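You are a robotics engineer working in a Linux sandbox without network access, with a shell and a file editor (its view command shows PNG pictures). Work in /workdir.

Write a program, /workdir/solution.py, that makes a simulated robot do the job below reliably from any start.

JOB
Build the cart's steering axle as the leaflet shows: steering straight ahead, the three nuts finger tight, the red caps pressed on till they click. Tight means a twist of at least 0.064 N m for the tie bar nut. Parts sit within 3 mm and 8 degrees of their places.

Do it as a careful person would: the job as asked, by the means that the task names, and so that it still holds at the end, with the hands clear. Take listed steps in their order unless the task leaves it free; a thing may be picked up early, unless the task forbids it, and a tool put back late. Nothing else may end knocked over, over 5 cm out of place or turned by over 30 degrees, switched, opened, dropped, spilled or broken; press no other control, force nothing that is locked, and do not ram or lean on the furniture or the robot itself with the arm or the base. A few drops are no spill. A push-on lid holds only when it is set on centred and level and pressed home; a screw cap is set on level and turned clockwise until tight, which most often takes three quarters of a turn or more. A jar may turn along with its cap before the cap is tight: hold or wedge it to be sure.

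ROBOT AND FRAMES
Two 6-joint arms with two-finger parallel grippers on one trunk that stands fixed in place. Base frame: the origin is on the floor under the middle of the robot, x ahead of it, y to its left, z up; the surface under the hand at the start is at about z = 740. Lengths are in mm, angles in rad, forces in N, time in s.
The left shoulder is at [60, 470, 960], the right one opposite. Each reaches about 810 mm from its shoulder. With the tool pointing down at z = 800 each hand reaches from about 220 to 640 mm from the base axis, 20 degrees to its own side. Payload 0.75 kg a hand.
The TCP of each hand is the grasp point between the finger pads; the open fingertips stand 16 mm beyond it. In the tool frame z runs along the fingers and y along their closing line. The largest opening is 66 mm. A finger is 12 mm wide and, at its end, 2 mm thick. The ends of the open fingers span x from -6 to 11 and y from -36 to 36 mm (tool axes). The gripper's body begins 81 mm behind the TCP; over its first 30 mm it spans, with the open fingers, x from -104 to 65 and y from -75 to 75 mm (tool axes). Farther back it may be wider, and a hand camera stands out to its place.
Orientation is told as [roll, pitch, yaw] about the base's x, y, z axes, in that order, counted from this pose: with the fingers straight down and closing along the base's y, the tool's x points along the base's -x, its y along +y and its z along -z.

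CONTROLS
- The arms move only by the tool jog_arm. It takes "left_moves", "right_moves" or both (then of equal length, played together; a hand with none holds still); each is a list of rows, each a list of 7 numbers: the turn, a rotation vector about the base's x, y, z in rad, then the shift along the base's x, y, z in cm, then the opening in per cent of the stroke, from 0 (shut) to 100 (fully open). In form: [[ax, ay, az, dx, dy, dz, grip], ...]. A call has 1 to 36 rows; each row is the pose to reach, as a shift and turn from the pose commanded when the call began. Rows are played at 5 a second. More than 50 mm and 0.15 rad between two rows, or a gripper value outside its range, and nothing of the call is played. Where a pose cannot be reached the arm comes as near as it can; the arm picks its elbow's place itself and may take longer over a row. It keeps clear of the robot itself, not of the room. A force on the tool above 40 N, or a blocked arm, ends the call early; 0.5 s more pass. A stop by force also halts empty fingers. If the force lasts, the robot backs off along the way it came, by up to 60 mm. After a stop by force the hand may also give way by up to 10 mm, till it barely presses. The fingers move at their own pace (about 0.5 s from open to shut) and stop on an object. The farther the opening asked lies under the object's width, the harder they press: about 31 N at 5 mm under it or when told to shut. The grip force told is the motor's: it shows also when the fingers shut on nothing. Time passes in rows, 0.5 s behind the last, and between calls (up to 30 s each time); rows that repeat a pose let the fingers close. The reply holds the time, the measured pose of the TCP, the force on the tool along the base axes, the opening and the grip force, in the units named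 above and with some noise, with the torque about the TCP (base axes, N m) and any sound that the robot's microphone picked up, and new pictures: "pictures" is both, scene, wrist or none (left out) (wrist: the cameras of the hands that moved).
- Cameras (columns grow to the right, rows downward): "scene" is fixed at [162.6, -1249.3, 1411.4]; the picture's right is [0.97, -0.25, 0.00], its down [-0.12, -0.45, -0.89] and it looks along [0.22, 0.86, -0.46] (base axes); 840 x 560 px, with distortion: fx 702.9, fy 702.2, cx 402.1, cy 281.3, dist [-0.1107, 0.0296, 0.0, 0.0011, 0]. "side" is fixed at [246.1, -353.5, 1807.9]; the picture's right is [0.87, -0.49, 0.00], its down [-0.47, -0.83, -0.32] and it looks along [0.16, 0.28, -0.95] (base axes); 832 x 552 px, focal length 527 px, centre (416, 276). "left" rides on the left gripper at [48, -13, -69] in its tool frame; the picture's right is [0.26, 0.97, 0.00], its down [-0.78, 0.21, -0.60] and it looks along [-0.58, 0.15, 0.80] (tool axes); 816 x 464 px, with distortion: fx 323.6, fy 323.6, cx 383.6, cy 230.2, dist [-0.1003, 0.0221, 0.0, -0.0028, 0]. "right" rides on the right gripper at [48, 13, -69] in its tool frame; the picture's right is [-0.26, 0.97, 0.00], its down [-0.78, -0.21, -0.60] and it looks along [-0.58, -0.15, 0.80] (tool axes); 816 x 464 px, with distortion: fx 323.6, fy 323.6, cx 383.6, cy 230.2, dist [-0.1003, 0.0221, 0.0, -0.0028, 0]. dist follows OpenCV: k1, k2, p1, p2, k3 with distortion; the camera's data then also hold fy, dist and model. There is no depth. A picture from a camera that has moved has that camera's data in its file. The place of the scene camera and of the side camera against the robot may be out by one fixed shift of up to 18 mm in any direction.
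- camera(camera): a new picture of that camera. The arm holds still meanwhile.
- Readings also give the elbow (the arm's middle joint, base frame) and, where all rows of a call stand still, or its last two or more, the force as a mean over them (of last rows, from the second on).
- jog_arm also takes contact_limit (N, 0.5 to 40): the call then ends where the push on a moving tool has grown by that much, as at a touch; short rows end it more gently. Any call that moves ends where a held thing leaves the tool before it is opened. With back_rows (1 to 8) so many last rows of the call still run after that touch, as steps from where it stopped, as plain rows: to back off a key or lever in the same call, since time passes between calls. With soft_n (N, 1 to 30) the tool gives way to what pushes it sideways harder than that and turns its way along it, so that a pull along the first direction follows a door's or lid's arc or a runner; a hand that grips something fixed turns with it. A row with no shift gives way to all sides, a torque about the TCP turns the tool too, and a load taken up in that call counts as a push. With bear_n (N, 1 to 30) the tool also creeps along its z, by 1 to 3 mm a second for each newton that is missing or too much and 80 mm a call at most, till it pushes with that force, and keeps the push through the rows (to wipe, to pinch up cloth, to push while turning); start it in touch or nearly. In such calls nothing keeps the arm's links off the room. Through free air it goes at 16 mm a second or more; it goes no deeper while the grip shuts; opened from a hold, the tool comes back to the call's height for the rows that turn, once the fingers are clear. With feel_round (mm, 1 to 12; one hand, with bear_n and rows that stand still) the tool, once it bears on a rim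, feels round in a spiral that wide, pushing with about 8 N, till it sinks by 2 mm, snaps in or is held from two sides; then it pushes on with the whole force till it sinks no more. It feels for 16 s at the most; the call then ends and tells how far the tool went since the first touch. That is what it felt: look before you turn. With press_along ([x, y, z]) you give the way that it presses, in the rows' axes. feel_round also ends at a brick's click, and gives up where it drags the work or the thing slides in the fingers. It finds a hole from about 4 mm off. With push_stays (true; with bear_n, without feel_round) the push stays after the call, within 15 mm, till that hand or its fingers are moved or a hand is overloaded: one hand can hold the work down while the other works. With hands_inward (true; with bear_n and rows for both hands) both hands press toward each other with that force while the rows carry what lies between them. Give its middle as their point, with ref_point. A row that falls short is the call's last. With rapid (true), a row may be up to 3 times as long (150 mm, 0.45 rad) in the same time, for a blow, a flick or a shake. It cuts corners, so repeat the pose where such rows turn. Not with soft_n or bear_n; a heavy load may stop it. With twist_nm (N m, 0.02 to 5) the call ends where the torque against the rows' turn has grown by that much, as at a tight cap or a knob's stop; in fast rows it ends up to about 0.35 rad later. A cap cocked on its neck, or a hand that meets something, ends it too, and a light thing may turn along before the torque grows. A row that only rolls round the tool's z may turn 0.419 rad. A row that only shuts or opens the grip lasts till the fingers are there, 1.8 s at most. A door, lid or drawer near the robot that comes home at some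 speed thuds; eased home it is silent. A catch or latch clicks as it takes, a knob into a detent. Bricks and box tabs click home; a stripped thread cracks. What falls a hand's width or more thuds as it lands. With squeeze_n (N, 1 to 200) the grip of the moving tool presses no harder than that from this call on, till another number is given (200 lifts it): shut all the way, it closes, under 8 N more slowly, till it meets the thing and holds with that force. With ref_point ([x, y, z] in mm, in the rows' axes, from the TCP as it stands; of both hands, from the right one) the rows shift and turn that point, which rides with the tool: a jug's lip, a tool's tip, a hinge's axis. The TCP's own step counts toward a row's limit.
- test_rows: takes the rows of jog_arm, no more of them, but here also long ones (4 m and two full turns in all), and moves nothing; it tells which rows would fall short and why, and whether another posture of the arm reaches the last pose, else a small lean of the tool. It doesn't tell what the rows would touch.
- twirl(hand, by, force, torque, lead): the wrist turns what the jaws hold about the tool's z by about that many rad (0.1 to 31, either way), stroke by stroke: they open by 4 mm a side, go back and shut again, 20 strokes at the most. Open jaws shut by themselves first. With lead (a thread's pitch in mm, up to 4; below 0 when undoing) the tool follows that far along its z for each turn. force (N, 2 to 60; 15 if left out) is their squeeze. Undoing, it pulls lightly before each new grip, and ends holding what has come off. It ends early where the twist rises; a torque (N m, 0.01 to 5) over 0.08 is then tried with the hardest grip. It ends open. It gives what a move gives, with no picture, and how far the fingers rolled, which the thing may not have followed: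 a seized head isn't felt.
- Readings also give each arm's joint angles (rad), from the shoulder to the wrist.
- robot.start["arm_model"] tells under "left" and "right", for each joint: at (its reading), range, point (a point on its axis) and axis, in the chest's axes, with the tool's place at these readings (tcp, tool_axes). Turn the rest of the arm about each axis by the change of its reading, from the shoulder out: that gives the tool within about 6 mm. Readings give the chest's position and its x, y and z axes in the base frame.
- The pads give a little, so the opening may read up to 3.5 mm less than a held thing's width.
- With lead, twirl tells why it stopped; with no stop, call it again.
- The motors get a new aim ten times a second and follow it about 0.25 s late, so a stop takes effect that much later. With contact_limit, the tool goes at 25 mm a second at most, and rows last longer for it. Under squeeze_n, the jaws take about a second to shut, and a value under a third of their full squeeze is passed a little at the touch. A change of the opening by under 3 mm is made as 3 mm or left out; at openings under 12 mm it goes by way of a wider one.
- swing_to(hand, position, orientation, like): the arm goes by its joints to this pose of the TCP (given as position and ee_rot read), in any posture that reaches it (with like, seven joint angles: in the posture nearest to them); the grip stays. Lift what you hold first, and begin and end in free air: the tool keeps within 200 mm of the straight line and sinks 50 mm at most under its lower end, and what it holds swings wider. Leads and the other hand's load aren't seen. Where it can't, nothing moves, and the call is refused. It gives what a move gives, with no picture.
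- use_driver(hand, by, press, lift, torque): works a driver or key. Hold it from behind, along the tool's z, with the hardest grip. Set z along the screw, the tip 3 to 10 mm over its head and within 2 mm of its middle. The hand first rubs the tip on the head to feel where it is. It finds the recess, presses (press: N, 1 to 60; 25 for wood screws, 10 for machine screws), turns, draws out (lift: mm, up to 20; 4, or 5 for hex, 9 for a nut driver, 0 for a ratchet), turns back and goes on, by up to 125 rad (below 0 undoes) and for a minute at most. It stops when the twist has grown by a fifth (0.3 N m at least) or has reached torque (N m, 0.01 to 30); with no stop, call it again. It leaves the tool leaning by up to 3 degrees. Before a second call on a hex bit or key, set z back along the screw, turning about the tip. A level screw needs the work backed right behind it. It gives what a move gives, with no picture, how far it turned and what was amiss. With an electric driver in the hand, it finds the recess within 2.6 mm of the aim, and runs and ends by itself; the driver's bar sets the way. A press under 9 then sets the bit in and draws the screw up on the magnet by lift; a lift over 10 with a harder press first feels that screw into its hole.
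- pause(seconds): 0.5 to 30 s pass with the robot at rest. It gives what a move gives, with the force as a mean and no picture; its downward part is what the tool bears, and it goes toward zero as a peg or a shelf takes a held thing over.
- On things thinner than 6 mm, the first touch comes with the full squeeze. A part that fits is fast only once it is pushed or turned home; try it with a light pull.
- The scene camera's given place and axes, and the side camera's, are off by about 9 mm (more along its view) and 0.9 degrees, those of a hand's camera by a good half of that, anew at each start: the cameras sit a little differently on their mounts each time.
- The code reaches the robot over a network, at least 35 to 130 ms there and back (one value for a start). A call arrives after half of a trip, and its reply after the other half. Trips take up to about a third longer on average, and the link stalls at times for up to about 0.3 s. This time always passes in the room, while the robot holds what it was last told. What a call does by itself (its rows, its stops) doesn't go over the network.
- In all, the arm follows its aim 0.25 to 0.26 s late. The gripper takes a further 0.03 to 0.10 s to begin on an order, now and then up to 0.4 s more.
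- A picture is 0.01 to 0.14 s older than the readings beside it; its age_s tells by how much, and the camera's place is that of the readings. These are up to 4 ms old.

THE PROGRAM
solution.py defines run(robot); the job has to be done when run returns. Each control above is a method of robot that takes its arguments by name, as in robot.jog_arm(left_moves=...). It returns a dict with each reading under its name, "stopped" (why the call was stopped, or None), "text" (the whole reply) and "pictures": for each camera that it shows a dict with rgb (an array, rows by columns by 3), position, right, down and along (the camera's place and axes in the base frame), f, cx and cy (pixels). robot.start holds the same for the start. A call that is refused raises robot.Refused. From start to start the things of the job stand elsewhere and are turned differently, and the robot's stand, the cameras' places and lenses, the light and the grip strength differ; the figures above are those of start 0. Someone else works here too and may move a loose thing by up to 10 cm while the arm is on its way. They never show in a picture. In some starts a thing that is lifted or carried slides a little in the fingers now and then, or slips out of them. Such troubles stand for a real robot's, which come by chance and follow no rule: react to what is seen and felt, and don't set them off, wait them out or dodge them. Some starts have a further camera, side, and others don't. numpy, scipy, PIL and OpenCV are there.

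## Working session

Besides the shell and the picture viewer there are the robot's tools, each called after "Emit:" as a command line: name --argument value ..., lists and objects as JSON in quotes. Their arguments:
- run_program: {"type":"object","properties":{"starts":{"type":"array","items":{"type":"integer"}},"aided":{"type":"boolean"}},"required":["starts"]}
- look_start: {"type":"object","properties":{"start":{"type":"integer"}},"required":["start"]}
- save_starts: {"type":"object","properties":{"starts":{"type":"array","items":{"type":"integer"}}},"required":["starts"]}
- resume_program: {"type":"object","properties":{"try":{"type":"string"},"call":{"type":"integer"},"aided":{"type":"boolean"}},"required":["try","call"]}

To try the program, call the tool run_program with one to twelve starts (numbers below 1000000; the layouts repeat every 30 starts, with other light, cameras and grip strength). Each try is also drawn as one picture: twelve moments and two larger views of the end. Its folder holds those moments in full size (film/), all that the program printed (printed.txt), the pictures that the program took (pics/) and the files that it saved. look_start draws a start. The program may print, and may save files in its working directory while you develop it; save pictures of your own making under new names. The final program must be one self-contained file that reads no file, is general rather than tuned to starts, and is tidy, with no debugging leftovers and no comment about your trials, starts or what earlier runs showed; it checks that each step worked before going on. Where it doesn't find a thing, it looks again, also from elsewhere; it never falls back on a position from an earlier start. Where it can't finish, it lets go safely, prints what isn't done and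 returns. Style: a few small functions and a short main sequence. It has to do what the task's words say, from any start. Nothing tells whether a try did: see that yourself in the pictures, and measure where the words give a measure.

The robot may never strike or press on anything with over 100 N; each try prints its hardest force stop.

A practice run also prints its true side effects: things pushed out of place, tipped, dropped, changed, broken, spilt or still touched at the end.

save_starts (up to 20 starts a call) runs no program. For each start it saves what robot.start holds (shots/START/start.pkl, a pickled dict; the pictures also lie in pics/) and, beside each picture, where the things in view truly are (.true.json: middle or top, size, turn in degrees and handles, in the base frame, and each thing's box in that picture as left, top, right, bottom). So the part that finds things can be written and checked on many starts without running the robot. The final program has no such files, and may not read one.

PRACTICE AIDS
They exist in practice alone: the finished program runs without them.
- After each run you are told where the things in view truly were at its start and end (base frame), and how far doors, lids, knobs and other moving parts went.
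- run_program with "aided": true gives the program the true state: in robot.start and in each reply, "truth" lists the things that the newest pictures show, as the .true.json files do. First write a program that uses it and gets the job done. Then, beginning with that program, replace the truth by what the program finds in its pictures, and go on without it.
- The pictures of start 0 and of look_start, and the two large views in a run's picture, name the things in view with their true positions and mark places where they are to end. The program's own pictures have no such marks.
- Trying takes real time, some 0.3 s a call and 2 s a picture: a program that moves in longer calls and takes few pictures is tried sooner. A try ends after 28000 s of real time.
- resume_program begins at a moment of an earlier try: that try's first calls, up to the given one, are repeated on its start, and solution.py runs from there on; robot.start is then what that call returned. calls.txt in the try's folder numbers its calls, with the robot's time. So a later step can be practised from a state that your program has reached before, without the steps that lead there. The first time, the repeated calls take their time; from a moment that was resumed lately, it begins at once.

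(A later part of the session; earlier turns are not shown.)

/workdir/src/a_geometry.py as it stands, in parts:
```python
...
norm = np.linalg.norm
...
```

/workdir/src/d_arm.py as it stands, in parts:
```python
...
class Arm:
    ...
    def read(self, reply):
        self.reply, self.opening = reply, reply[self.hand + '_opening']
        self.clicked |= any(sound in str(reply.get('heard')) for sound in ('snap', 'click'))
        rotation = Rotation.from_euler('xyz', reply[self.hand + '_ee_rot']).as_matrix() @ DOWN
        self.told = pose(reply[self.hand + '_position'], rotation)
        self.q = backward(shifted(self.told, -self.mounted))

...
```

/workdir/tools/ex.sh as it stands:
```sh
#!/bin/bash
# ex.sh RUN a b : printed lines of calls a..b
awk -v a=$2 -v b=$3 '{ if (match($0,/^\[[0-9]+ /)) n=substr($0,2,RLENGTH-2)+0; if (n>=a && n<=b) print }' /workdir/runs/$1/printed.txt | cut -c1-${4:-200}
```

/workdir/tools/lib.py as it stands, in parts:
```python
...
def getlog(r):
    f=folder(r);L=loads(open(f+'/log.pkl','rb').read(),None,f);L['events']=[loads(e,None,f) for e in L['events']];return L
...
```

```bash
cd /workdir; sed -n 296,395p runs/027_start11/printed.txt | cut -c1-170
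```

```text
[422 830s] track left knuckle 0.44 [0.07 0.76 0.33] -44.6
[422 830s] steer -43.6 [-6.0, 5.5, 2.5] 21.6
[423 832s] track left knuckle 0.44 [-0.06  0.87  0.52] -58.5
[423 832s] steer -58.8 [2.2, -2.4, 2.5] 21.6
[424 834s] track left knuckle 0.43 [-0.23  1.03  0.47] -60.5
[424 834s] steer -61.8 [1.1, 0.3, -0.6] 21.6
[425 835s] track left knuckle 0.43 [-0.22  1.1   0.31] -60.8
[425 835s] steer -62.8 [3.2, -3.1, 0.2] 21.6
[426 836s] track left knuckle 0.42 [-0.23  1.1   0.3 ] -61.0
[426 836s] steer -63.6 [4.2, -1.7, 0.4] 21.6
[427 837s] track left knuckle 0.44 [-0.05  1.13  0.41] -61.2
[427 837s] steer -64.5 [6.3, -3.5, 2.1] 21.6
[432 849s] track yoke 0.61 [0.87 0.78 0.2 ] -61.5
[433 850s] track right knuckle 0.51 [ 0.43  0.38 -0.08] -61.7
[435 856s] track left knuckle 0.58 [0.4  0.66 0.34] -61.4
[435 856s] MARK tie bar
[437 864s] examine tie bar 0.6 [152.81   0.38  16.05] moved [-0.17  0.25  0.15] tilt 0
[441 870s] at grasp [-0.62  0.07  1.91  0.04 -0.03  0.11]
[444 874s] gripped [ 0.27 -0.29 -0.3   0.02 -0.42  0.01] 21.6 of 21.0
[450 888s] examine tie bar 0.77 [139.96 -33.2   15.68] moved [-3.04  7.   -0.32] tilt 0
[450 888s] plan right 4.1 True [ 38.17 -70.31  46.7 ] tilt 24
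[453 893s] at grasp [-0.43  0.05  0.84  0.12  0.12  0.17]
[454 895s] gripped [ 0.15 -0.42  0.23  0.24  0.13  0.06] 33.5 of 34.5
[455 897s] in hand 0.38 33.5 [ 5.08 -0.54 -0.68] [-0.22  0.9   1.09]
[457 900s] in hand 0.62 33.5 [ 1.34 -0.56 -3.23] [-1.07  2.29 -1.03]
[457 900s] track beam 0.64 [0.48 0.71 0.41] 0.0
[461 904s] lined up [0. 0.] [ 1.52  0.73 21.04 -0.1  -1.34 -0.16]
[462 905s] threading [ 5.02  2.85 20.83  1.12 -1.17 -0.26] rise 16.3 [-2.4, -3.6, 10.6]
[464 908s] in hand 0.63 33.5 [-0.28 -0.28 -0.18] [-0.62  2.   -0.35]
[464 908s] track beam 0.53 [0.53 0.64 0.54] 0.0
[468 912s] lined up [-0.5  -0.25] [-0.16  0.26 21.13  0.26 -0.56 -0.08]
[469 913s] threading [ 3.34  3.02 19.15  0.71 -1.36  0.45] rise 16.3 [-2.4, -2.6, 11.5]
[471 915s] in hand 0.56 33.5 [-0.92  0.1  -0.13] [0.14 2.12 0.6 ]
[471 915s] track beam 0.52 [0.74 0.59 0.33] 0.0
[475 919s] lined up [-0.25 -1.5 ] [-0.96 -1.43 19.32 -0.05  0.22 -0.45]
[476 920s] threading [ 3.41  1.45 18.87  0.84 -0.98 -0.12] rise 16.3 [0.8, -1.5, 9.2]
[478 923s] in hand 0.55 33.5 [-0.21 -0.06  0.09] [-0.14  1.27 -0.06]
[478 923s] track beam 0.51 [0.8  0.68 0.16] 0.0
[480 925s] lined up [-1.25  1.25] [-0.9   0.94 19.24  0.29 -0.32 -0.12]
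[481 926s] threading [ 3.84  5.22 16.25  0.89 -1.01  0.2 ] rise 16.3 [-4.1, -3.9, 7.4]
[483 928s] in hand 0.64 33.5 [-0.66 -0.16 -0.14] [-0.46  1.73  1.22]
[483 928s] track beam 0.51 [0.83 0.61 0.44] 0.0
[485 930s] lined up [ 1.25 -1.5 ] [ 1.29 -1.73 19.96 -0.2  -0.31 -0.16]
[486 932s] threading [ 0.57 -0.21  9.88  0.15 -0.07  0.2 ] rise 16.3 [-0.8, -0.4, 0.3]
[487 933s] bar 0 [ 1.57  0.86  7.19  0.36 -0.32  0.15] [-0.3, -0.7, 2.1]
[489 935s] bar 0.05 [ 0.9   1.51  7.79  0.59 -0.41  0.11] [-3.8, -3.7, 4.7]
[491 937s] bar -0.05 [-0.07  1.38  4.7   0.35 -0.21  0.03] [0.1, -0.2, -0.4]
[492 938s] down 0 [-1.97  0.09 -0.81 -0.11  0.35  0.17] [-2.4, -1.9, 2.5]
[495 942s] track yoke 0.4 [0.64 0.37 0.3 ] -65.5
[495 942s] seat tie bar 0.41 0.44 [0.01 0.15 1.19]
[495 942s] MARK washer
[497 950s] examine washer 0.92 [ -42.67 -231.94    9.48] moved [ 0.47  0.2  -0.53] tilt 0
[497 950s] plan right 0.3 True [  34.63 -212.11   54.7 ] tilt 0
[500 954s] at grasp [ 0.39  0.95 -0.01  0.29 -0.18 -0.31]
[501 955s] gripped [-0.11  0.54 -0.49  0.21 -0.02 -0.2 ] 18.7 of 20.0
[502 957s] in hand 0.61 18.7 [ 0.67 -0.03  0.28] [-0.21  2.02 -0.  ]
[504 960s] in hand 0.65 18.7 [-0.19 -0.09  0.01] [-0.07  2.46 -0.01]
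[504 960s] track right knuckle 0.31 [ 0.37  0.73 -0.1 ] -65.3
[504 960s] stud [ 0.19 -0.36  0.  ] 0.26
[508 964s] lined up [0. 0.] [-0.55 -0.13 14.23  0.08 -0.21 -0.05]
[509 965s] threading [ 1.04  1.4   5.46  0.3  -0.4   0.04] rise 12.3 [-0.8, -0.3, 1.1]
[509 965s] in hand 0.54 18.7 [ 0.05 -0.18 -0.3 ] [-0.17 -3.12  0.  ]
[512 970s] track right knuckle 0.34 [ 0.23  1.07 -0.54] -63.7
[512 970s] seat washer 0.78 0.67 [-0.14  0.09 -0.08]
[512 970s] MARK washer
[514 978s] examine washer 0.93 [ -42.7  -284.6     9.88] moved [ 0.37 -0.33 -0.22] tilt 0
[514 978s] plan right 0.7 True [ 34.07 -72.38  54.7 ] tilt 0
[517 982s] at grasp [ 0.52 -1.79 -0.79 -0.51  0.02 -0.2 ]
[519 984s] gripped [ 1.25  0.98  0.08 -0.5  -0.3  -0.09] 18.5 of 20.0
[520 986s] in hand 0.65 18.5 [-0.43 -0.2  -0.53] [-0.05  1.38 -0.02]
[522 990s] in hand 0.65 18.5 [-0.06 -0.08  0.46] [ 0.    1.66 -0.01]
[522 990s] track yoke 0.34 [0.17 0.38 0.16] -66.7
[522 990s] stud [-0.62 -1.1  -0.01] 0.54
[524 992s] lined up [0. 0.] [-0.59 -0.17 16.15 -0.02 -0.18  0.06]
[525 994s] threading [-0.36  1.08  7.34  0.06 -0.03 -0.08] rise 12.3 [-1.8, -2.3, 1.9]
[525 994s] in hand 0.61 18.5 [-0.14  0.05 -0.13] [ 0.31  1.99 -0.02]
[526 995s] down 0 [ 1.07 -0.53 -2.92  0.06  0.27 -0.09] [5.0, 5.0, -1.6]
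[529 999s] track yoke 0.33 [0.22 0.69 0.24] -67.5
[529 999s] seat washer 0.68 0.58 [-0.55 -0.6  -1.01]
[530 1001s] track yoke 0.34 [0.28 0.51 0.22] -67.8
[535 1012s] at grasp [-0.45 -0.46  5.75 -0.27 -0.   -0.1 ]
[536 1014s] gripped [-4.34 -4.28  5.86 -0.36  0.08 -0.52] 0.0 of 32.0
[542 1022s] at grasp [ 0.76 -1.35  5.64 -0.37 -0.23 -0.37]
[543 1024s] gripped [-4.25 -5.98  6.15 -0.23  0.08 -0.29] 0.0 of 32.0
[549 1032s] at grasp [ 0.53  0.73  5.24  0.1   0.15 -0.06]
[550 1033s] gripped [-3.15 -3.95  4.92 -0.1  -0.23 -0.13] 0.0 of 32.0
[553 1038s] MARK washer
[556 1052s] examine washer 0.93 [ -42.66 -336.26    9.9 ] moved [ 0.43  0.1  -0.16] tilt 0
[556 1052s] plan right 3.4 False [-100.      0.      4.02] tilt 0
[559 1056s] at grasp [-0.59 -0.13  0.63  0.13 -0.3   0.04]
[560 1058s] gripped [-0.88 -0.24  0.14  0.08 -0.19 -0.02] 18.5 of 20.0
[561 1060s] in hand 0.66 18.9 [-0.35  0.47  0.36] [ 0.17  3.5  -0.03]
[564 1065s] set down [ 0.54 -0.33  0.66  0.03  0.11 -0.23]
[567 1069s] examine washer 0.92 [-98.35   1.3    0.96] moved [ 0.82  0.23 -1.33] tilt 0
[567 1069s] MARK washer
[570 1083s] examine washer 0.54 [-98.04   1.69   0.82] moved [ 0.31  0.38 -0.14] tilt 0
[570 1083s] plan left 1.1 True [31.69 66.54 54.7 ] tilt 8
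[573 1087s] at grasp [-2.31 -1.24  0.58 -0.29  0.01  0.03]
[575 1090s] gripped [-1.41 -1.14  0.08 -0.33 -0.02  0.15] 18.7 of 20.0
[576 1091s] in hand 0.66 18.7 [-1.29 -0.11  0.19] [-0.11  0.77  0.02]
```

```bash
cd /workdir; cat tools/pics.py | head -40; cat tools/ev.py; cat tools/calls.py
```

```text
"""pics.py RUN call... : the program's pictures at these calls (upright), tiled"""
exec(open('/workdir/tools/lib.py').read())
f=folder(sys.argv[1]);picfile(f,0,'left');a=[x for x in sys.argv[2:]]
calls=[]
for x in a:
    if '-' in x: lo,hi=map(int,x.split('-'));calls+=[c for c in sorted(_PF[f]) if lo<=c<=hi]
    else: calls.append(int(x))
ims=[]
for c in calls:
    im=cv2.imread(_PF[f][c])[::-1,::-1].copy();im=(255*(im/255.)**.75).astype('u1')
    if len(calls)>6: im=cv2.resize(im,None,fx=.68,fy=.68,interpolation=cv2.INTER_AREA)
    cv2.putText(im,str(c),(4,16),0,.6,(0,0,255),2);ims.append(im)
tile(ims)
"""ev.py RUN TAG[,TAG] [first last] [-k kind] [-e]: overlays of logged events"""
exec(open('/workdir/tools/lib.py').read())
a=sys.argv[1:];ev='-e' in a;kd=a[a.index('-k')+1] if '-k' in a else '';n=int(a[a.index('-n')+1]) if '-n' in a else 200
lo,hi=(int(a[2]),int(a[3])) if len(a)>3 and a[2].isdigit() else (0,1e9)
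ims=[]
for r in a[0].split(','):
  for e in getlog(r)['events']:
    if e[1] in a[1].split(',') and lo<=e[0]<=hi and kd in e[2].name:
        _,tag,kind,T,views,parts,i=e;scene=[(JIG,np.eye(4))]+[(p.kind.solids,p.pose) for j,p in enumerate(parts) if j!=i]
        for v in views:
            im=overlay(v,kind,T,scene,r=kind.radius*(1.8 if kind.turns>1 else 1.1),n=n if kind.turns>1 else 2*n);cv2.putText(im,f'{r[-2:]} {e[0]} {tag}',(2,12),0,.4,(255,255,255));ims.append(im)
            if ev:
                P=Patch(v,carry(T,kind.middle),kind.radius*1.8,scene);x=P.channels.transpose(1,2,0).clip(0,255).astype('uint8')[...,::-1]
                y=np.repeat(((P.evidence(kind.colour)+1)*127).astype('uint8')[...,None],3,2);ims.append(cv2.resize(np.vstack([x,y]),(len(im)//2,len(im))))
tile(ims)
"""calls.py RUN hand a b [truth-substring]: tool poses, forces"""
exec(open('/workdir/tools/lib.py').read())
r,hand,a,b=sys.argv[1:5];L=getlog(r);st=sorted(glob.glob(folder(r)+'/state_*'))
arm=[x for x in getstate(r).arms if x.hand==hand][0]
for n,name,k,o in L['calls']:
    if int(a)<=n<=int(b):
        arm.read(o);T=arm.tool();rows=k.get(hand+'_moves')
        print(n,name,len(rows) if rows else '',np.array(rows[-1][3:6])*10 if rows else '','pad',carry(T,PAD),'lean',round(np.degrees(angle_between(T[:3,2],-Z))),'F',o[hand+'_force'],'open',o[hand+'_opening'],o.get('heard') or '',(o['stopped'] or '')[:50])
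        if len(sys.argv)>5:
            for t in o.get('truth',[]):
                if any(w in t['name'] for w in sys.argv[5].split(',')): print('      ',t['name'],t['centre'],t.get('yaw'),t.get('tilt'))
```

```bash
cd /workdir; python3 tools/pics.py 027_start11 483 495 504 530 ; python3 tools/calls.py 027_start11 right 495 495 tie,knuckle,yoke,spacer
```

```text
495 jog_arm 6 [ 0.15  2.   49.65] pad [ 34.36 -72.69  82.06] lean 14 F [0.7, 0.5, -2.3] open 41.6  
       left steering knuckle [475.0, 133.0, 800.0] -135.0 1
       right steering knuckle [430.0, -187.0, 800.0] -142.0 1
       steering yoke [427.0, 2.0, 801.0] -133.0 1
       steering tie bar [462.0, -74.0, 795.0] -90.0 4
       link spacer [485.0, 85.0, 794.0] 36.0 1
       tie bar washer [385.0, -232.0, 762.0] -90.0 0
       link spacer [487.0, -54.0, 794.0] 18.0 1
       tie bar washer [385.0, -284.0, 762.0] -90.0 0
       link spacer [477.0, -203.0, 794.0] 66.0 1
       tie bar washer [385.0, -336.0, 762.0] -90.0 0
       tie bar nut [533.0, -358.0, 756.0] -51.0 0
```

View /workdir/v/a.png

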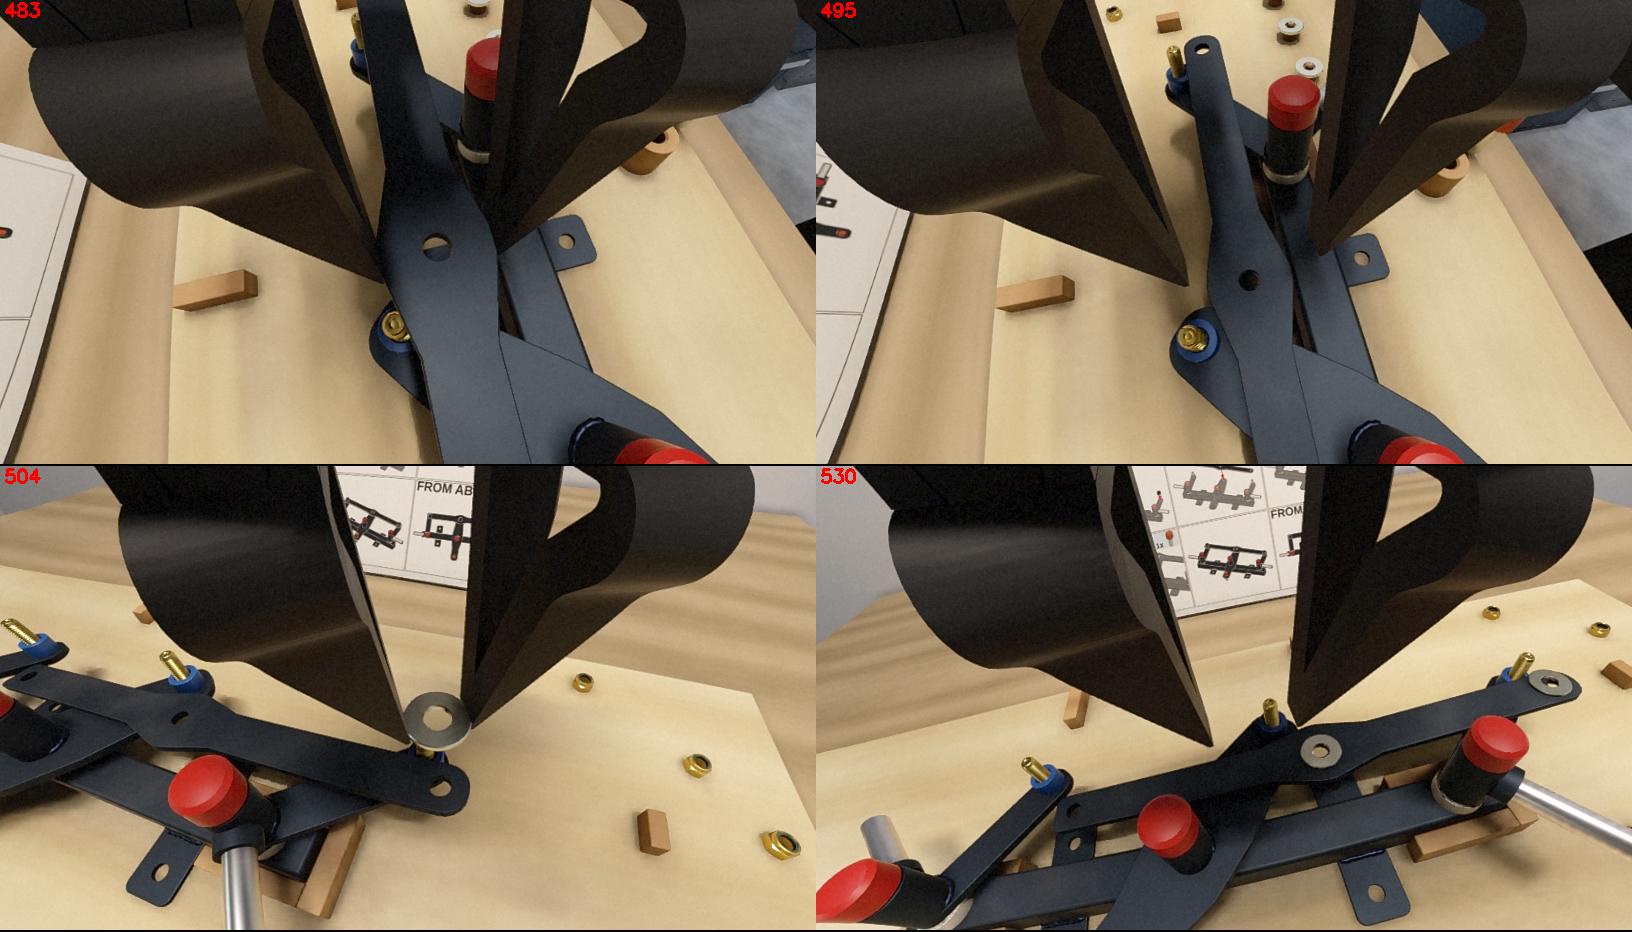

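```bash
cd /workdir; cat tools/lib.py | head -90; python3 tools/ev.py 027_start11 held,examine 440 486 -k tie -n 220
```

```text
import glob,pickle,sys,time,os
for _f in sorted(glob.glob('/workdir/src/*.py')): exec(compile(open(_f).read(),_f,'exec'))
np.set_printoptions(precision=2,suppress=True,linewidth=200)
def draw(v,Es,s=1,gamma=.6):
    im=cv2.resize((255*(v.rgb[...,::-1]/255.)**gamma).astype('uint8'),None,fx=s,fy=s,interpolation=cv2.INTER_CUBIC)
    for (own,n,pl,f),T in Es:
      for a,b,k in zip(v.pixels(carry(T,own)),v.distort(pl),f):
        a=tuple(((a+.5)*s-.5).round().astype(int))
        if k: cv2.line(im,a,tuple(((b+.5)*s-.5).round().astype(int)),(0,0,255))
        cv2.circle(im,a,0 if s<3 else 1,(0,255,0) if k else (255,0,255),-1)
    return im[::-1,::-1].copy()
def tile(ims,path='/workdir/v/a.png',width=1700):
    rows=[[]]
    for i in ims:
        if rows[-1] and sum(a.shape[1] for a in rows[-1])+i.shape[1]>width: rows.append([])
        rows[-1].append(i)
    W=max(sum(i.shape[1] for i in r) for r in rows);out=[]
    for r in rows:
        H=max(i.shape[0] for i in r);a=np.hstack([np.pad(i,((0,H-len(i)),(0,0),(0,0))) for i in r]);out.append(np.pad(a,((0,2),(0,W-a.shape[1]),(0,0))))
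    cv2.imwrite(path,np.vstack(out))
def dataset(run,hand,tags=('view',)):
    d=pickle.load(open(f'/workdir/runs/{run}/log.pkl','rb'))
    class R: start={**d['log'][0],'arm_model':d['model']}
    arm=Arm(R,hand);V=[]
    for e in d['log']:
        if e['hand']==hand and e['tag'] in tags and 'img' in e:
            arm.read({**e,'pictures':{hand:{**e['cam'],'rgb':cv2.imread(f'/workdir/runs/{run}/'+e['img'])[...,::-1]}}});V.append(arm.look())
    return arm,V
RUNS=['006_start0','007_start13','007_start22','007_start34','007_start47']
import json
def truth(n):
    th={}
    for f in sorted(glob.glob(f'/workdir/shots/{n%30}/pics/*.true.json')):
        for t in json.load(open(f))['things']: th[t['name'],tuple(t['centre'])]=t
    o=np.array([t['centre'] for t in th.values() if t['name']=='steering tie bar'][0])-[151,0,16]
    return [{**t,'p':np.array(t['centre'])-o} for t in th.values()]
def calibrated(run):
    E=pickle.load(open('/workdir/v/errs.pkl','rb'));out=[]
    for hand in('left','right'):
        arm,V=dataset(run,hand);arm.errors=E[run,hand]
        for v in V: arm.place_view(v)
        out+=V
    return out
def sees(v,p,m=15): return bool(v.inside(v.pixels(p),m)) and np.isinf(cast(v.eye,unit(p+np.array([[0,0,0],[12,0,0],[-12,0,0],[0,12,0],[0,-12,0]])-v.eye),v.fingers)[0]).all()
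def crop(v,p,r=20,n=120):
    u=v.pixels(p);k=r*323/carry(inverse(v.camera),p)[2]/n*2
    M=np.array([[-k,0,u[0]+k*n/2],[0,-k,u[1]+k*n/2]])
    return cv2.warpAffine((v.rgb*v.balance()).clip(0,255).astype('uint8')[...,::-1],M,(n,n),flags=cv2.INTER_CUBIC|cv2.WARP_INVERSE_MAP)
def sweep(V,P,n=12,q=50):
    mid=P.reshape(-1,3).mean(0);st=[]
    for v in sorted(V,key=lambda v:norm(v.eye-mid)):
        u=v.pixels(P);ok=v.inside(u)&(norm(v.flat(P),axis=-1)<1.8)
        if ok.mean()<.15: continue
        s=P[::4,::4];free=np.isinf(cast(v.eye,unit(s.reshape(-1,3)-v.eye),v.fingers)[0]).reshape(s.shape[:2])
        ok&=cv2.resize(cv2.erode(free.astype('uint8'),np.ones((3,3))),P.shape[1::-1],interpolation=0)>0
        if ok.mean()<.15: continue
        st.append(np.where(ok[...,None],v.sample(v.rgb,u)*v.balance(),np.nan).astype('f4'))
        if len(st)>=n: break
    st=np.sort(np.array(st),0);k=(np.isfinite(st).sum(0,keepdims=True)-1).clip(0)*q//100
    return np.nan_to_num(np.take_along_axis(st,k,0)[0]).clip(0,255).astype('uint8')[...,::-1].copy()
def top(V,x0,x1,y0,y1,z,s,T=np.eye(4),tick=20,gamma=1,**k):
    A,B=np.meshgrid(np.arange(x1,x0,-1/s),np.arange(y1,y0,-1/s),indexing='ij')
    im=(255*(sweep(V,carry(T,np.stack([A,B,0*A+z],-1)),**k)/255.)**gamma).astype('uint8')
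    for x in range(-(-x0//tick)*tick,x1,tick): cv2.line(im,(0,int((x1-x)*s)),(8,int((x1-x)*s)),(0,255,0));cv2.putText(im,str(x),(9,int((x1-x)*s)+4),0,.35,(255,0,0))
    for y in range(-(-y0//tick)*tick,y1,tick): cv2.line(im,(int((y1-y)*s),0),(int((y1-y)*s),8),(0,255,0));cv2.putText(im,str(y),(int((y1-y)*s)-10,18),0,.35,(255,0,0))
    return im
def overlay(v,kind,T,scene,r=None,n=240,reach=2.5):
    p=carry(T,kind.middle);u=v.pixels(p);k=(r or kind.radius*1.4)*323/carry(inverse(v.camera),p)[2]/n*2
    M=np.array([[-k,0,u[0]+k*n/2],[0,-k,u[1]+k*n/2]])
    im=cv2.warpAffine((255*((v.rgb*v.balance()).clip(0,255)/255)**.7).astype('uint8')[...,::-1],M,(n,n),flags=cv2.INTER_CUBIC|cv2.WARP_INVERSE_MAP)
    own,nn,pl,f=v.edges(kind.solids,T,scene+[(kind.solids,T)],reach);to=lambda a:tuple(((M[:,2]-a)/k).round().astype(int))
    for a,b,g in zip(v.pixels(carry(T,own)),v.distort(pl),f):
        if g: cv2.line(im,to(a),to(b),(0,0,255))
        cv2.circle(im,to(a),1,(0,255,0) if g else (255,0,255),-1)
    return im
exec(open('/workdir/tools/hooks.py').read().replace('CALL0','0'))
def folder(r): return sorted(glob.glob(f'/workdir/runs/{r}*'),key=lambda p:(len(p),p))[0]
def getlog(r):
    f=folder(r);L=loads(open(f+'/log.pkl','rb').read(),None,f);L['events']=[loads(e,None,f) for e in L['events']];return L
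def getstate(r,n=None):
    f=folder(r);return loads(open(f+f'/state_{n:04d}.pkl' if n else sorted(glob.glob(f+'/state_*'))[0],'rb').read(),None,f)
def surveyed(r): return [e[2] for e in getlog(r)['events'] if e[1]=='survey'][0]
_PF={}
def picfile(f,call,hand):
    if f not in _PF:
        L=loads(open(f+'/log.pkl','rb').read(),None,f);cs=[c[0] for c in L['calls'] if c[1]=='camera' or 'pictures' in c[2]]
        fs=[p for p in sorted(glob.glob(f+'/pics/*.png'),key=lambda p:int(os.path.basename(p).split('_')[0])) if 'left' in p or 'right' in p]
        _PF[f]=dict(zip(cs[::-1],fs[::-1]))
    return _PF[f].get(call,f+f'/pics/000_{hand}.png')
def joints_log(r,hand,a,b):
```

View /workdir/v/a.png

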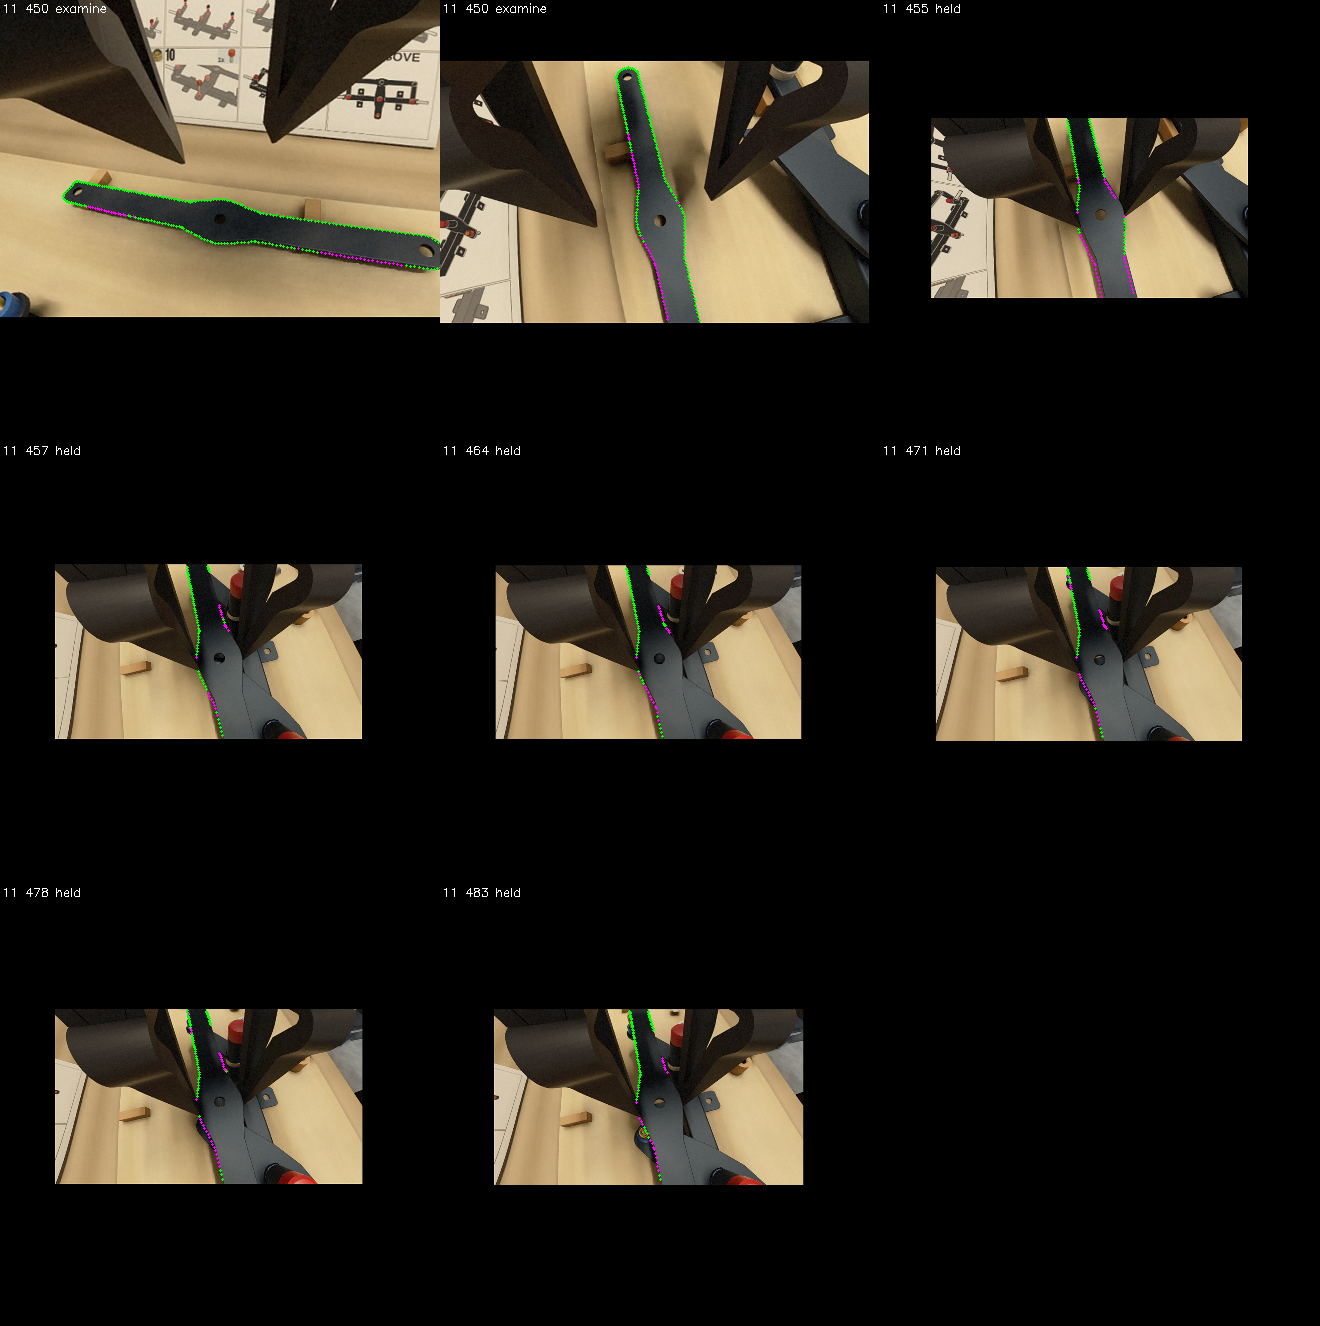

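```bash
cd /workdir; grep -h "seat tie bar" runs/02[67]_*/printed.txt | cut -c1-80 | tr '\n' ';'; echo; sed -n 95,175p runs/027_start15/printed.txt | cut -c1-150 | grep -v "^\[[0-9 s]*\] \(down\|in hand\|lined\|threading\|at grasp\)"
```

```text
[546 1083s] seat tie bar 0.5 0.69 [-0.25  0.04  5.45];[509 1066s] seat tie bar 0.45 0.92 [ 0.04 -0.06 -0.64];[446 906s] seat tie bar 0.37 0.92 [-0.13 -0.1   0.01];[508 1046s] seat tie bar 0.5 0.68 [-0.25 -0.12  6.03];[558 1117s] seat tie bar 0.52 0.68 [ 0.81 -0.19  2.78];[429 899s] seat tie bar 0.51 0.75 [0.2  0.39 1.02];[595 1194s] seat tie bar 0.5 0.67 [0.11 0.18 1.93];[524 1199s] seat tie bar 0.42 0.55 [-0.09 -0.24  2.6 ];[495 942s] seat tie bar 0.41 0.44 [0.01 0.15 1.19];[522 1078s] seat tie bar 0.43 0.77 [-0.29  0.42  2.05];[515 1040s] seat tie bar 0.48 0.62 [ 0.12 -0.04  0.2 ];[599 1228s] seat tie bar 0.36 0.65 [0.04 0.09 0.46];[528 1101s] seat tie bar 0.53 0.61 [0.24 0.03 3.47];[488 979s] seat tie bar 0.46 0.81 [-0.73 -0.05  1.79];[615 1217s] seat tie bar 0.59 0.82 [0.19 0.12 0.04];[540 1068s] seat tie bar 0.48 0.56 [-0.22  0.18  2.48];[554 1155s] seat tie bar 0.39 0.73 [-0.04 -0.06  0.81];
[143 350s] MARK yoke
[145 358s] examine yoke 0.88 [ -41.66 -471.9    10.42] moved [ 0.1  -0.37  0.49] tilt 6
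[145 358s] plan right 0.4 True [ 0.   0.  32.7] tilt 6
[149 364s] gripped [ 0.44 -0.66  0.11  0.15  0.    0.08] 21.8 of 21.6
[152 371s] track beam 0.72 [ 0.21 -0.69 -0.51] 0.0
[160 382s] track yoke 0.7 [ 0.18  0.12 -0.57] 0.2
[160 382s] seat yoke 0.78 0.82 [ 0.07 -0.15  0.75]
[160 382s] MARK right knuckle
[163 393s] examine right knuckle 0.74 [ 170.49 -293.22   18.25] moved [ 0.87  0.21 -0.69] tilt 27
[163 393s] plan right 6.3 True [   0.  -140.    32.7] tilt 10
[167 400s] gripped [ 1.23 -1.44  1.67  0.24 -0.39 -0.32] 21.6 of 21.6
[171 410s] track beam 0.68 [0.67 0.5  0.26] 0.0
[180 421s] KEY heard thud
[185 428s] track right knuckle 0.42 [ 0.19  0.62 -0.46] -18.3
[185 428s] seat right knuckle -0.76 0.12 [-0.1  -0.05  0.72]
[186 431s] track right knuckle 0.51 [0.33 0.15 0.31] -9.1
[186 431s] seat right knuckle -0.88 0.03 [-0.03 -0.14 -2.54]
[188 437s] track right knuckle 0.22 [ 0.86  1.05 -0.09] -26.1
[188 437s] seat right knuckle -0.9 0.03 [ 0.04  0.07 -1.18]
[189 440s] track right knuckle 0.41 [-1.62  0.32  0.77] -18.1
[189 440s] seat right knuckle -0.96 0.08 [-0.02 -0.2   0.3 ]
[189 440s] examine right knuckle -0.15 [ -13.96 -178.36   15.85] moved [-43.47   0.19 -74.85] tilt 0
Trying again, as the right knuckle is not where it was seen.
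[189 440s] MARK right knuckle
[194 456s] identify right knuckle [ -48. -194.] [ -51. -221.   17.] 0.39 0
[196 463s] examine right knuckle 0.71 [ -57.41 -217.67   16.18] moved [-6.11  2.84 -0.74] tilt 0
[198 470s] examine right knuckle 0.63 [ -54.33 -221.35   19.7 ] moved [ 3.07 -3.68  3.52] tilt 9
[198 470s] plan right 1.9 True [  -0.  -140.    32.7] tilt 9
[203 478s] gripped [-0.46 -0.33 -1.39 -0.02 -0.06 -0.04] 22.0 of 21.6
[206 483s] track beam 0.45 [-0.35 -0.11  0.77] 0.0
[210 489s] track beam 0.52 [-0.24 -0.16  0.5 ] 0.0
[214 494s] track beam 0.52 [-0.35  0.03  0.68] 0.0
[223 506s] track right knuckle 0.6 [-0.39  0.37  0.64] -6.3
[223 506s] seat right knuckle 0.66 0.65 [ 0.02  0.09 -0.08]
[223 506s] MARK left knuckle
[226 515s] examine left knuckle 0.84 [139.95 279.78  16.42] moved [0.26 0.36 0.25] tilt 0
[226 515s] plan left 2.8 True [  0.  140.   32.7] tilt 0
[230 521s] gripped [-0.36 -0.6  -1.13 -0.04 -0.1  -0.34] 20.9 of 21.6
[232 525s] CALL jog_arm stopped in row 6 (left hand): the held thing left the tool; the commanded pose is now the measured one []
Trying again, as the left arm was stopped on its way.
[235 529s] MARK left knuckle
[237 535s] identify left knuckle [108. 280.] [137. 266.  12.] 0.74 12
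[240 550s] examine left knuckle 0.78 [137.02 265.91  13.43] moved [ 0.17 -0.15  1.06] tilt 12
[240 550s] plan left 5.4 False [ 57.27 248.84  -0.  ] tilt 5
[244 558s] gripped [ 0.71 -0.83 -0.41 -0.29  0.09  0.03] 20.9 of 21.6
```

```bash
cd /workdir; cat > tools/moved.py <<'E'
"""moved.py RUN word : truth changes of things whose name has the word"""
exec(open('/workdir/tools/lib.py').read())
L=getlog(sys.argv[1]);last=None
lo,hi=(int(sys.argv[3]),int(sys.argv[4])) if len(sys.argv)>3 else (0,1e9)
for n,name,k,o in L['calls']:
    now=sorted((t['name'][-14:],tuple(np.round(t['centre']).astype(int).tolist()),t.get('tilt')) for t in o.get('truth',[]) if any(w in t['name'] for w in sys.argv[2].split(',')))
    for t in now:
        if last is None: last=[]
        if not any(a[0]==t[0] and norm(np.subtract(a[1],t[1]))<4 and abs((a[2] or 0)-(t[2] or 0))<6 for a in last):
            last.append(t)
            if lo<=n<=hi: print(n,t)
E
python3 tools/moved.py 027_start15 drawbar | head -20; python3 tools/moved.py 027_start24 nut | head -40
```

```text
1 ('drawbar pin', (503, -284, 774), 0)
137 ('drawbar pin', (502, -284, 810), 1)
138 ('drawbar pin', (330, -300, 803), 1)
139 ('drawbar pin', (326, -302, 779), 1)
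140 ('drawbar pin', (326, -301, 774), 1)
179 ('drawbar pin', (296, -302, 757), 97)
180 ('drawbar pin', (193, -309, 39), 74)
181 ('drawbar pin', (177, -310, 8), 79)
1 ('tie bar nut', (393, -387, 756), 0)
735 ('tie bar nut', (394, -386, 795), 0)
736 ('tie bar nut', (441, -80, 858), 7)
737 ('tie bar nut', (404, 31, 779), 1)
738 ('tie bar nut', (406, 31, 763), 0)
739 ('tie bar nut', (406, 31, 756), 0)
752 ('tie bar nut', (407, 31, 794), 0)
753 ('tie bar nut', (524, 156, 865), 1)
754 ('tie bar nut', (520, 158, 844), 0)
755 ('tie bar nut', (521, 159, 827), 0)
756 ('tie bar nut', (520, 159, 822), 0)
757 ('tie bar nut', (521, 158, 818), 0)
773 ('tie bar nut', (517, 161, 815), 1)
781 ('tie bar nut', (521, 159, 813), 1)
810 ('tie bar nut', (519, 160, 809), 1)
828 ('tie bar nut', (535, 148, 809), 1)
829 ('tie bar nut', (549, 129, 809), 1)
830 ('tie bar nut', (557, 107, 809), 1)
831 ('tie bar nut', (559, 84, 809), 1)
832 ('tie bar nut', (558, 76, 809), 1)
843 ('tie bar nut', (551, 55, 809), 1)
844 ('tie bar nut', (538, 37, 809), 1)
845 ('tie bar nut', (521, 22, 809), 1)
846 ('tie bar nut', (517, 20, 809), 1)
864 ('tie bar nut', (529, 28, 809), 1)
938 ('tie bar nut', (513, 17, 809), 1)
```

```bash
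cd /workdir; tools/ex.sh 027_start15 171 185 150; python3 tools/calls.py 027_start15 right 174 183 "right steering" | cut -c1-170; echo; tools/ex.sh 027_start24 860 1100 160 | grep -v "track\|stroke\|taken" | head -70
```

```text
[171 410s] in hand 0.04 20.9 [-0.05  0.03 -0.02] [-0.03 -0.4  -1.47]
[171 410s] track beam 0.68 [0.67 0.5  0.26] 0.0
[175 414s] lined up [0. 0.] [ 1.33 -1.59 45.73 -0.06 -0.01 -0.14]
[176 416s] threading [-0.17 -0.53 33.53 -0.15 -0.    0.06] rise 42 [0.6, -1.7, 0.0]
[177 417s] down 0 [-2.02  4.22 25.47  0.25 -0.23  0.68] [1.1, -0.3, 12.6]
[178 418s] down 0 [-2.55  4.3  18.17  0.01 -0.05  0.35] [-0.1, -1.1, 12.4]
[179 419s] down 0 [ 0.73  1.53  7.35  0.4  -0.2   0.43] [5.8, 2.3, 13.1]
[180 421s] KEY heard thud
[180 421s] down 0 [ 1.11  1.74  6.74  0.42 -0.32  0.47] [0.6, -1.2, 13.6]
[181 422s] down 1 [ 1.1   1.96  5.23  0.45 -0.44  0.4 ] [1.3, -1.6, 14.2]
[182 423s] down 2 [ 1.34  1.43  3.32 -0.25 -0.99  0.73] [1.7, -1.3, 14.8]
[185 428s] track right knuckle 0.42 [ 0.19  0.62 -0.46] -18.3
[185 428s] seat right knuckle -0.76 0.12 [-0.1  -0.05  0.72]
174 jog_arm 2 [-0.53  1.57  1.  ] pad [   3.22 -140.85  105.36] lean 37 F [-4.3, -4.4, -1.5] open 20.9  
       right steering knuckle [451.0, -284.0, 845.0] -100.0 38
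175 jog_arm 2 [-4.64  0.19 -9.55] pad [   2.66 -140.67  105.19] lean 37 F [-3.1, -3.4, -0.1] open 20.9  
       right steering knuckle [450.0, -284.0, 844.0] -100.0 38
176 jog_arm 3 [ -2.01   1.6  -13.2 ] pad [   1.16 -139.58   92.98] lean 37 F [0.6, -1.7, 0.0] open 20.9  
       right steering knuckle [447.0, -284.0, 833.0] -97.0 45
177 jog_arm 3 [  0.15  -0.04 -16.45] pad [  -0.79 -135.     84.93] lean 37 F [1.1, -0.3, 12.6] open 21.1  
       right steering knuckle [440.0, -282.0, 828.0] -80.0 70
178 jog_arm 3 [ 0.69 -1.02 -8.07] pad [  -1.24 -134.82   77.62] lean 37 F [-0.1, -1.1, 12.4] open 21.1  
       right steering knuckle [438.0, -283.0, 829.0] -72.0 79
179 jog_arm 3 [ 0.28 -0.41 -7.32] pad [   1.97 -137.77   66.81] lean 37 F [5.8, 2.3, 13.1] open 11.7  
       right steering knuckle [378.0, -298.0, 789.0] -117.0 39
180 jog_arm 3 [ 0.01  0.04 -4.66] pad [   2.3  -137.57   66.2 ] lean 37 F [0.6, -1.2, 13.6] open 11.7 thud 
       right steering knuckle [368.0, -318.0, 764.0] -118.0 13
181 jog_arm 3 [-0.13  0.26 -1.98] pad [   2.23 -137.36   64.69] lean 37 F [1.3, -1.6, 14.2] open 11.7  
       right steering knuckle [368.0, -318.0, 764.0] -118.0 13
182 jog_arm 3 [-1.19  1.52 -2.12] pad [   2.21 -137.57   62.78] lean 36 F [1.7, -1.3, 14.8] open 11.7  
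       right steering knuckle [368.0, -318.0, 764.0] -118.0 13
183 jog_arm 2 [ 3.41  1.97 16.52] pad [   2.11 -137.37   62.27] lean 36 F [0.4, -1.0, 0.6] open 11.7  
       right steering knuckle [368.0, -318.0, 764.0] -118.0 13

[860 1705s] in hand 0.54 12.2 [-1.72  0.04  3.14] [ 0.01  0.15 -0.01]
[860 1705s] stud [-0.42 -0.34 -0.02] 0.91
[862 1708s] lined up [0. 0.] [-0.38  0.14  6.4  -0.05  0.37  0.1 ]
[863 1709s] threading [ 1.03 -0.76 -1.57  0.18 -0.31  0.11] rise 3.0 [0.3, 0.3, 0.6]
[864 1710s] CALL jog_arm stopped in row 2 (right hand): the held thing left the tool; the commanded pose is now the measured one []
[867 1714s] pull 10 [-1.24 -1.    9.81] [1.1, 1.0, -1.1] 0.0
Trying again, as the nut is not between the fingers.
[871 1723s] seat nut 0.75
[871 1723s] MARK tighten
[871 1723s] tighten right lean 9 bend 0.72
[930 1852s] CALL jog_arm stopped in row 15 (right hand): the torque grew by the amount asked; the commanded pose is now the measured one []
[945 1878s] CALL jog_arm stopped in row 4 (right hand): the torque grew by the amount asked; the commanded pose is now the measured one []
[953 1887s] CALL jog_arm stopped in row 3 (right hand): the torque grew by the amount asked; the commanded pose is now the measured one []
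[956 1891s] MARK nut
[958 1900s] examine nut 0.65 [ -97.07 -424.16   -4.45] moved [-0.27 -0.03  1.14] tilt 88
Trying again, as no hand can take the nut.
[958 1900s] MARK nut
[960 1907s] examine nut 0.72 [ -97.01 -423.99   -5.48] moved [ 0.06  0.18 -1.03] tilt 90
Trying again, as no hand can take the nut.
[960 1907s] MARK nut
[962 1914s] examine nut 0.66 [ -97.07 -424.1    -5.5 ] moved [-0.06 -0.11 -0.02] tilt 90
Trying again, as no hand can take the nut.
[962 1914s] MARK nut
[965 1923s] examine nut 0.85 [ -96.61 -424.29   -5.14] moved [ 0.46 -0.18  0.36] tilt 90
Trying again, as no hand can take the nut.
[965 1923s] MARK nut
[967 1929s] examine nut 0.75 [ -96.7  -424.02   -4.78] moved [-0.08  0.26  0.36] tilt 90
Trying again, as no hand can take the nut.
[967 1929s] MARK nut
[969 1936s] examine nut 0.9 [ -96.94 -424.74   -4.15] moved [-0.24 -0.71  0.63] tilt 79
[971 1944s] examine nut 0.89 [ -96.59 -424.31   -5.89] moved [ 0.35  0.43 -1.74] tilt 99
[971 1944s] plan right 14.0 False [  75.48 -241.78   -0.67] tilt 40
[975 1950s] at grasp [ 1.15 -0.76  5.69  0.18 -0.23 -0.09]
[976 1952s] gripped [ 0.2  -0.95  5.26  0.46 -0.11 -0.12] 12.2 of 13.0
[977 1954s] CALL jog_arm stopped in row 3 (right hand): the held thing left the tool; the commanded pose is now the measured one []
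Trying again, as the nut is not between the fingers.
[982 1960s] MARK nut
[984 1966s] identify nut [ -96. -428.] [ -96. -424.   -5.] 0.55 81
[986 1970s] examine nut 0.63 [ -96.22 -424.28   -4.87] moved [-0.1  -0.19 -0.08] tilt 90
Trying again, as no hand can take the nut.
[986 1970s] MARK nut
[988 1977s] examine nut 0.81 [ -95.91 -423.89   -4.95] moved [ 0.31  0.39 -0.08] tilt 90
Trying again, as no hand can take the nut.
[988 1977s] MARK nut
[990 1984s] examine nut 0.73 [ -96.39 -424.02   -5.  ] moved [-0.48 -0.13 -0.05] tilt 90
Trying again, as no hand can take the nut.
[990 1984s] MARK nut
[992 1991s] examine nut 0.77 [ -96.24 -424.     -5.54] moved [ 0.15  0.01 -0.53] tilt 90
Trying again, as no hand can take the nut.
[992 1991s] MARK nut
[994 1998s] examine nut 0.9 [ -96.26 -424.02   -5.56] moved [-0.02 -0.02 -0.02] tilt 90
Trying again, as no hand can take the nut.
[994 1998s] MARK nut
[996 2006s] examine nut 0.69 [ -96.65 -423.97   -5.09] moved [-0.39  0.05  0.47] tilt 90
Trying again, as no hand can take the nut.
Stopped, as no hand can take the nut. Not done: the nuts, the drawbar pin, steering straight ahead.
[998 2011s] MARK end
real s 3924 cpu s 260
```

```bash
cd /workdir; tools/ex.sh 027_start15 160 171 150; python3 tools/calls.py 027_start15 right 162 172 "right steering" | cut -c1-170; python3 tools/ev.py 027_start15 held,examine 161 172 -n 160; grep -h "in hand" runs/02[67]_*/printed.txt | awk '{s=$5+0; b=int(s*10); c[b]++} END{for(i=0;i<10;i++) print i/10, c[i]}'
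```

```text
[160 382s] track yoke 0.7 [ 0.18  0.12 -0.57] 0.2
[160 382s] seat yoke 0.78 0.82 [ 0.07 -0.15  0.75]
[160 382s] MARK right knuckle
[163 393s] examine right knuckle 0.74 [ 170.49 -293.22   18.25] moved [ 0.87  0.21 -0.69] tilt 27
[163 393s] plan right 6.3 True [   0.  -140.    32.7] tilt 10
[166 399s] at grasp [-0.23 -0.36  0.53  0.05  0.02  0.21]
[167 400s] gripped [ 1.23 -1.44  1.67  0.24 -0.39 -0.32] 21.6 of 21.6
[168 402s] in hand 0.06 21.1 [-0.03 -0.01 -0.04] [ 0.14  1.16 -0.48]
[171 410s] in hand 0.04 20.9 [-0.05  0.03 -0.02] [-0.03 -0.4  -1.47]
[171 410s] track beam 0.68 [0.67 0.5  0.26] 0.0
162 jog_arm 22 [ 41.03 -21.57 -36.8 ] pad [ 214.44 -303.12   58.52] lean 9 F [-5.9, -0.6, 0.5] open 51.7  
       right steering knuckle [600.0, -393.0, 768.0] 109.0 28
163 jog_arm 2 [ 1.78 -1.2  -1.61] pad [ 216.51 -304.43   57.12] lean 10 F [-5.3, 0.0, 1.6] open 51.7  
       right steering knuckle [600.0, -393.0, 768.0] 109.0 28
164 jog_arm 4 [ -1.54  -3.13 -26.57] pad [ 218.27 -308.11   34.28] lean 10 F [1.9, 0.1, 0.5] open 33.7  
       right steering knuckle [600.0, -393.0, 768.0] 109.0 28
165 jog_arm 3 [ -0.46   1.49 -10.15] pad [ 217.63 -307.62   24.67] lean 10 F [1.5, -0.9, 1.4] open 33.7  
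       right steering knuckle [600.0, -393.0, 768.0] 109.0 28
166 jog_arm 2 [ 0.12  1.07 -8.55] pad [ 217.52 -307.58   16.65] lean 10 F [0.5, -0.6, 4.2] open 33.9  
       right steering knuckle [600.0, -393.0, 768.0] 109.0 28
167 jog_arm 4 [0. 0. 0.] pad [ 219.11 -308.67   17.82] lean 11 F [-0.5, -0.2, 8.0] open 21.6  
       right steering knuckle [603.0, -394.0, 767.0] 108.0 26
168 jog_arm 5 [ 4.59  0.03 57.38] pad [ 213.96 -308.11   44.19] lean 10 F [-0.6, 0.9, -3.9] open 21.1  
       right steering knuckle [606.0, -380.0, 784.0] 92.0 9
169 jog_arm 22 [-199.54  171.67   74.23] pad [   9.08 -142.33  129.35] lean 34 F [1.5, 0.4, -3.3] open 20.9  
       right steering knuckle [454.0, -288.0, 870.0] -107.0 35
170 jog_arm 3 [ -7.95   5.78 -17.31] pad [   2.1  -137.3   129.05] lean 35 F [-2.5, -2.9, -1.6] open 20.9  
       right steering knuckle [451.0, -280.0, 867.0] -99.0 36
171 jog_arm 4 [ -2.5   -4.06 -21.95] pad [   1.08 -139.37  108.76] lean 37 F [1.4, 0.6, -1.2] open 20.9  
       right steering knuckle [450.0, -282.0, 847.0] -99.0 37
172 jog_arm 2 [ 1.63  1.36 -1.28] pad [   0.91 -140.96  104.06] lean 37 F [-6.7, -4.5, -1.7] open 20.9  
       right steering knuckle [448.0, -285.0, 843.0] -100.0 38
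0 6
0.1 7
0.2 16
0.3 32
0.4 102
0.5 303
0.6 417
0.7 300
0.8 147
0.9 19
```

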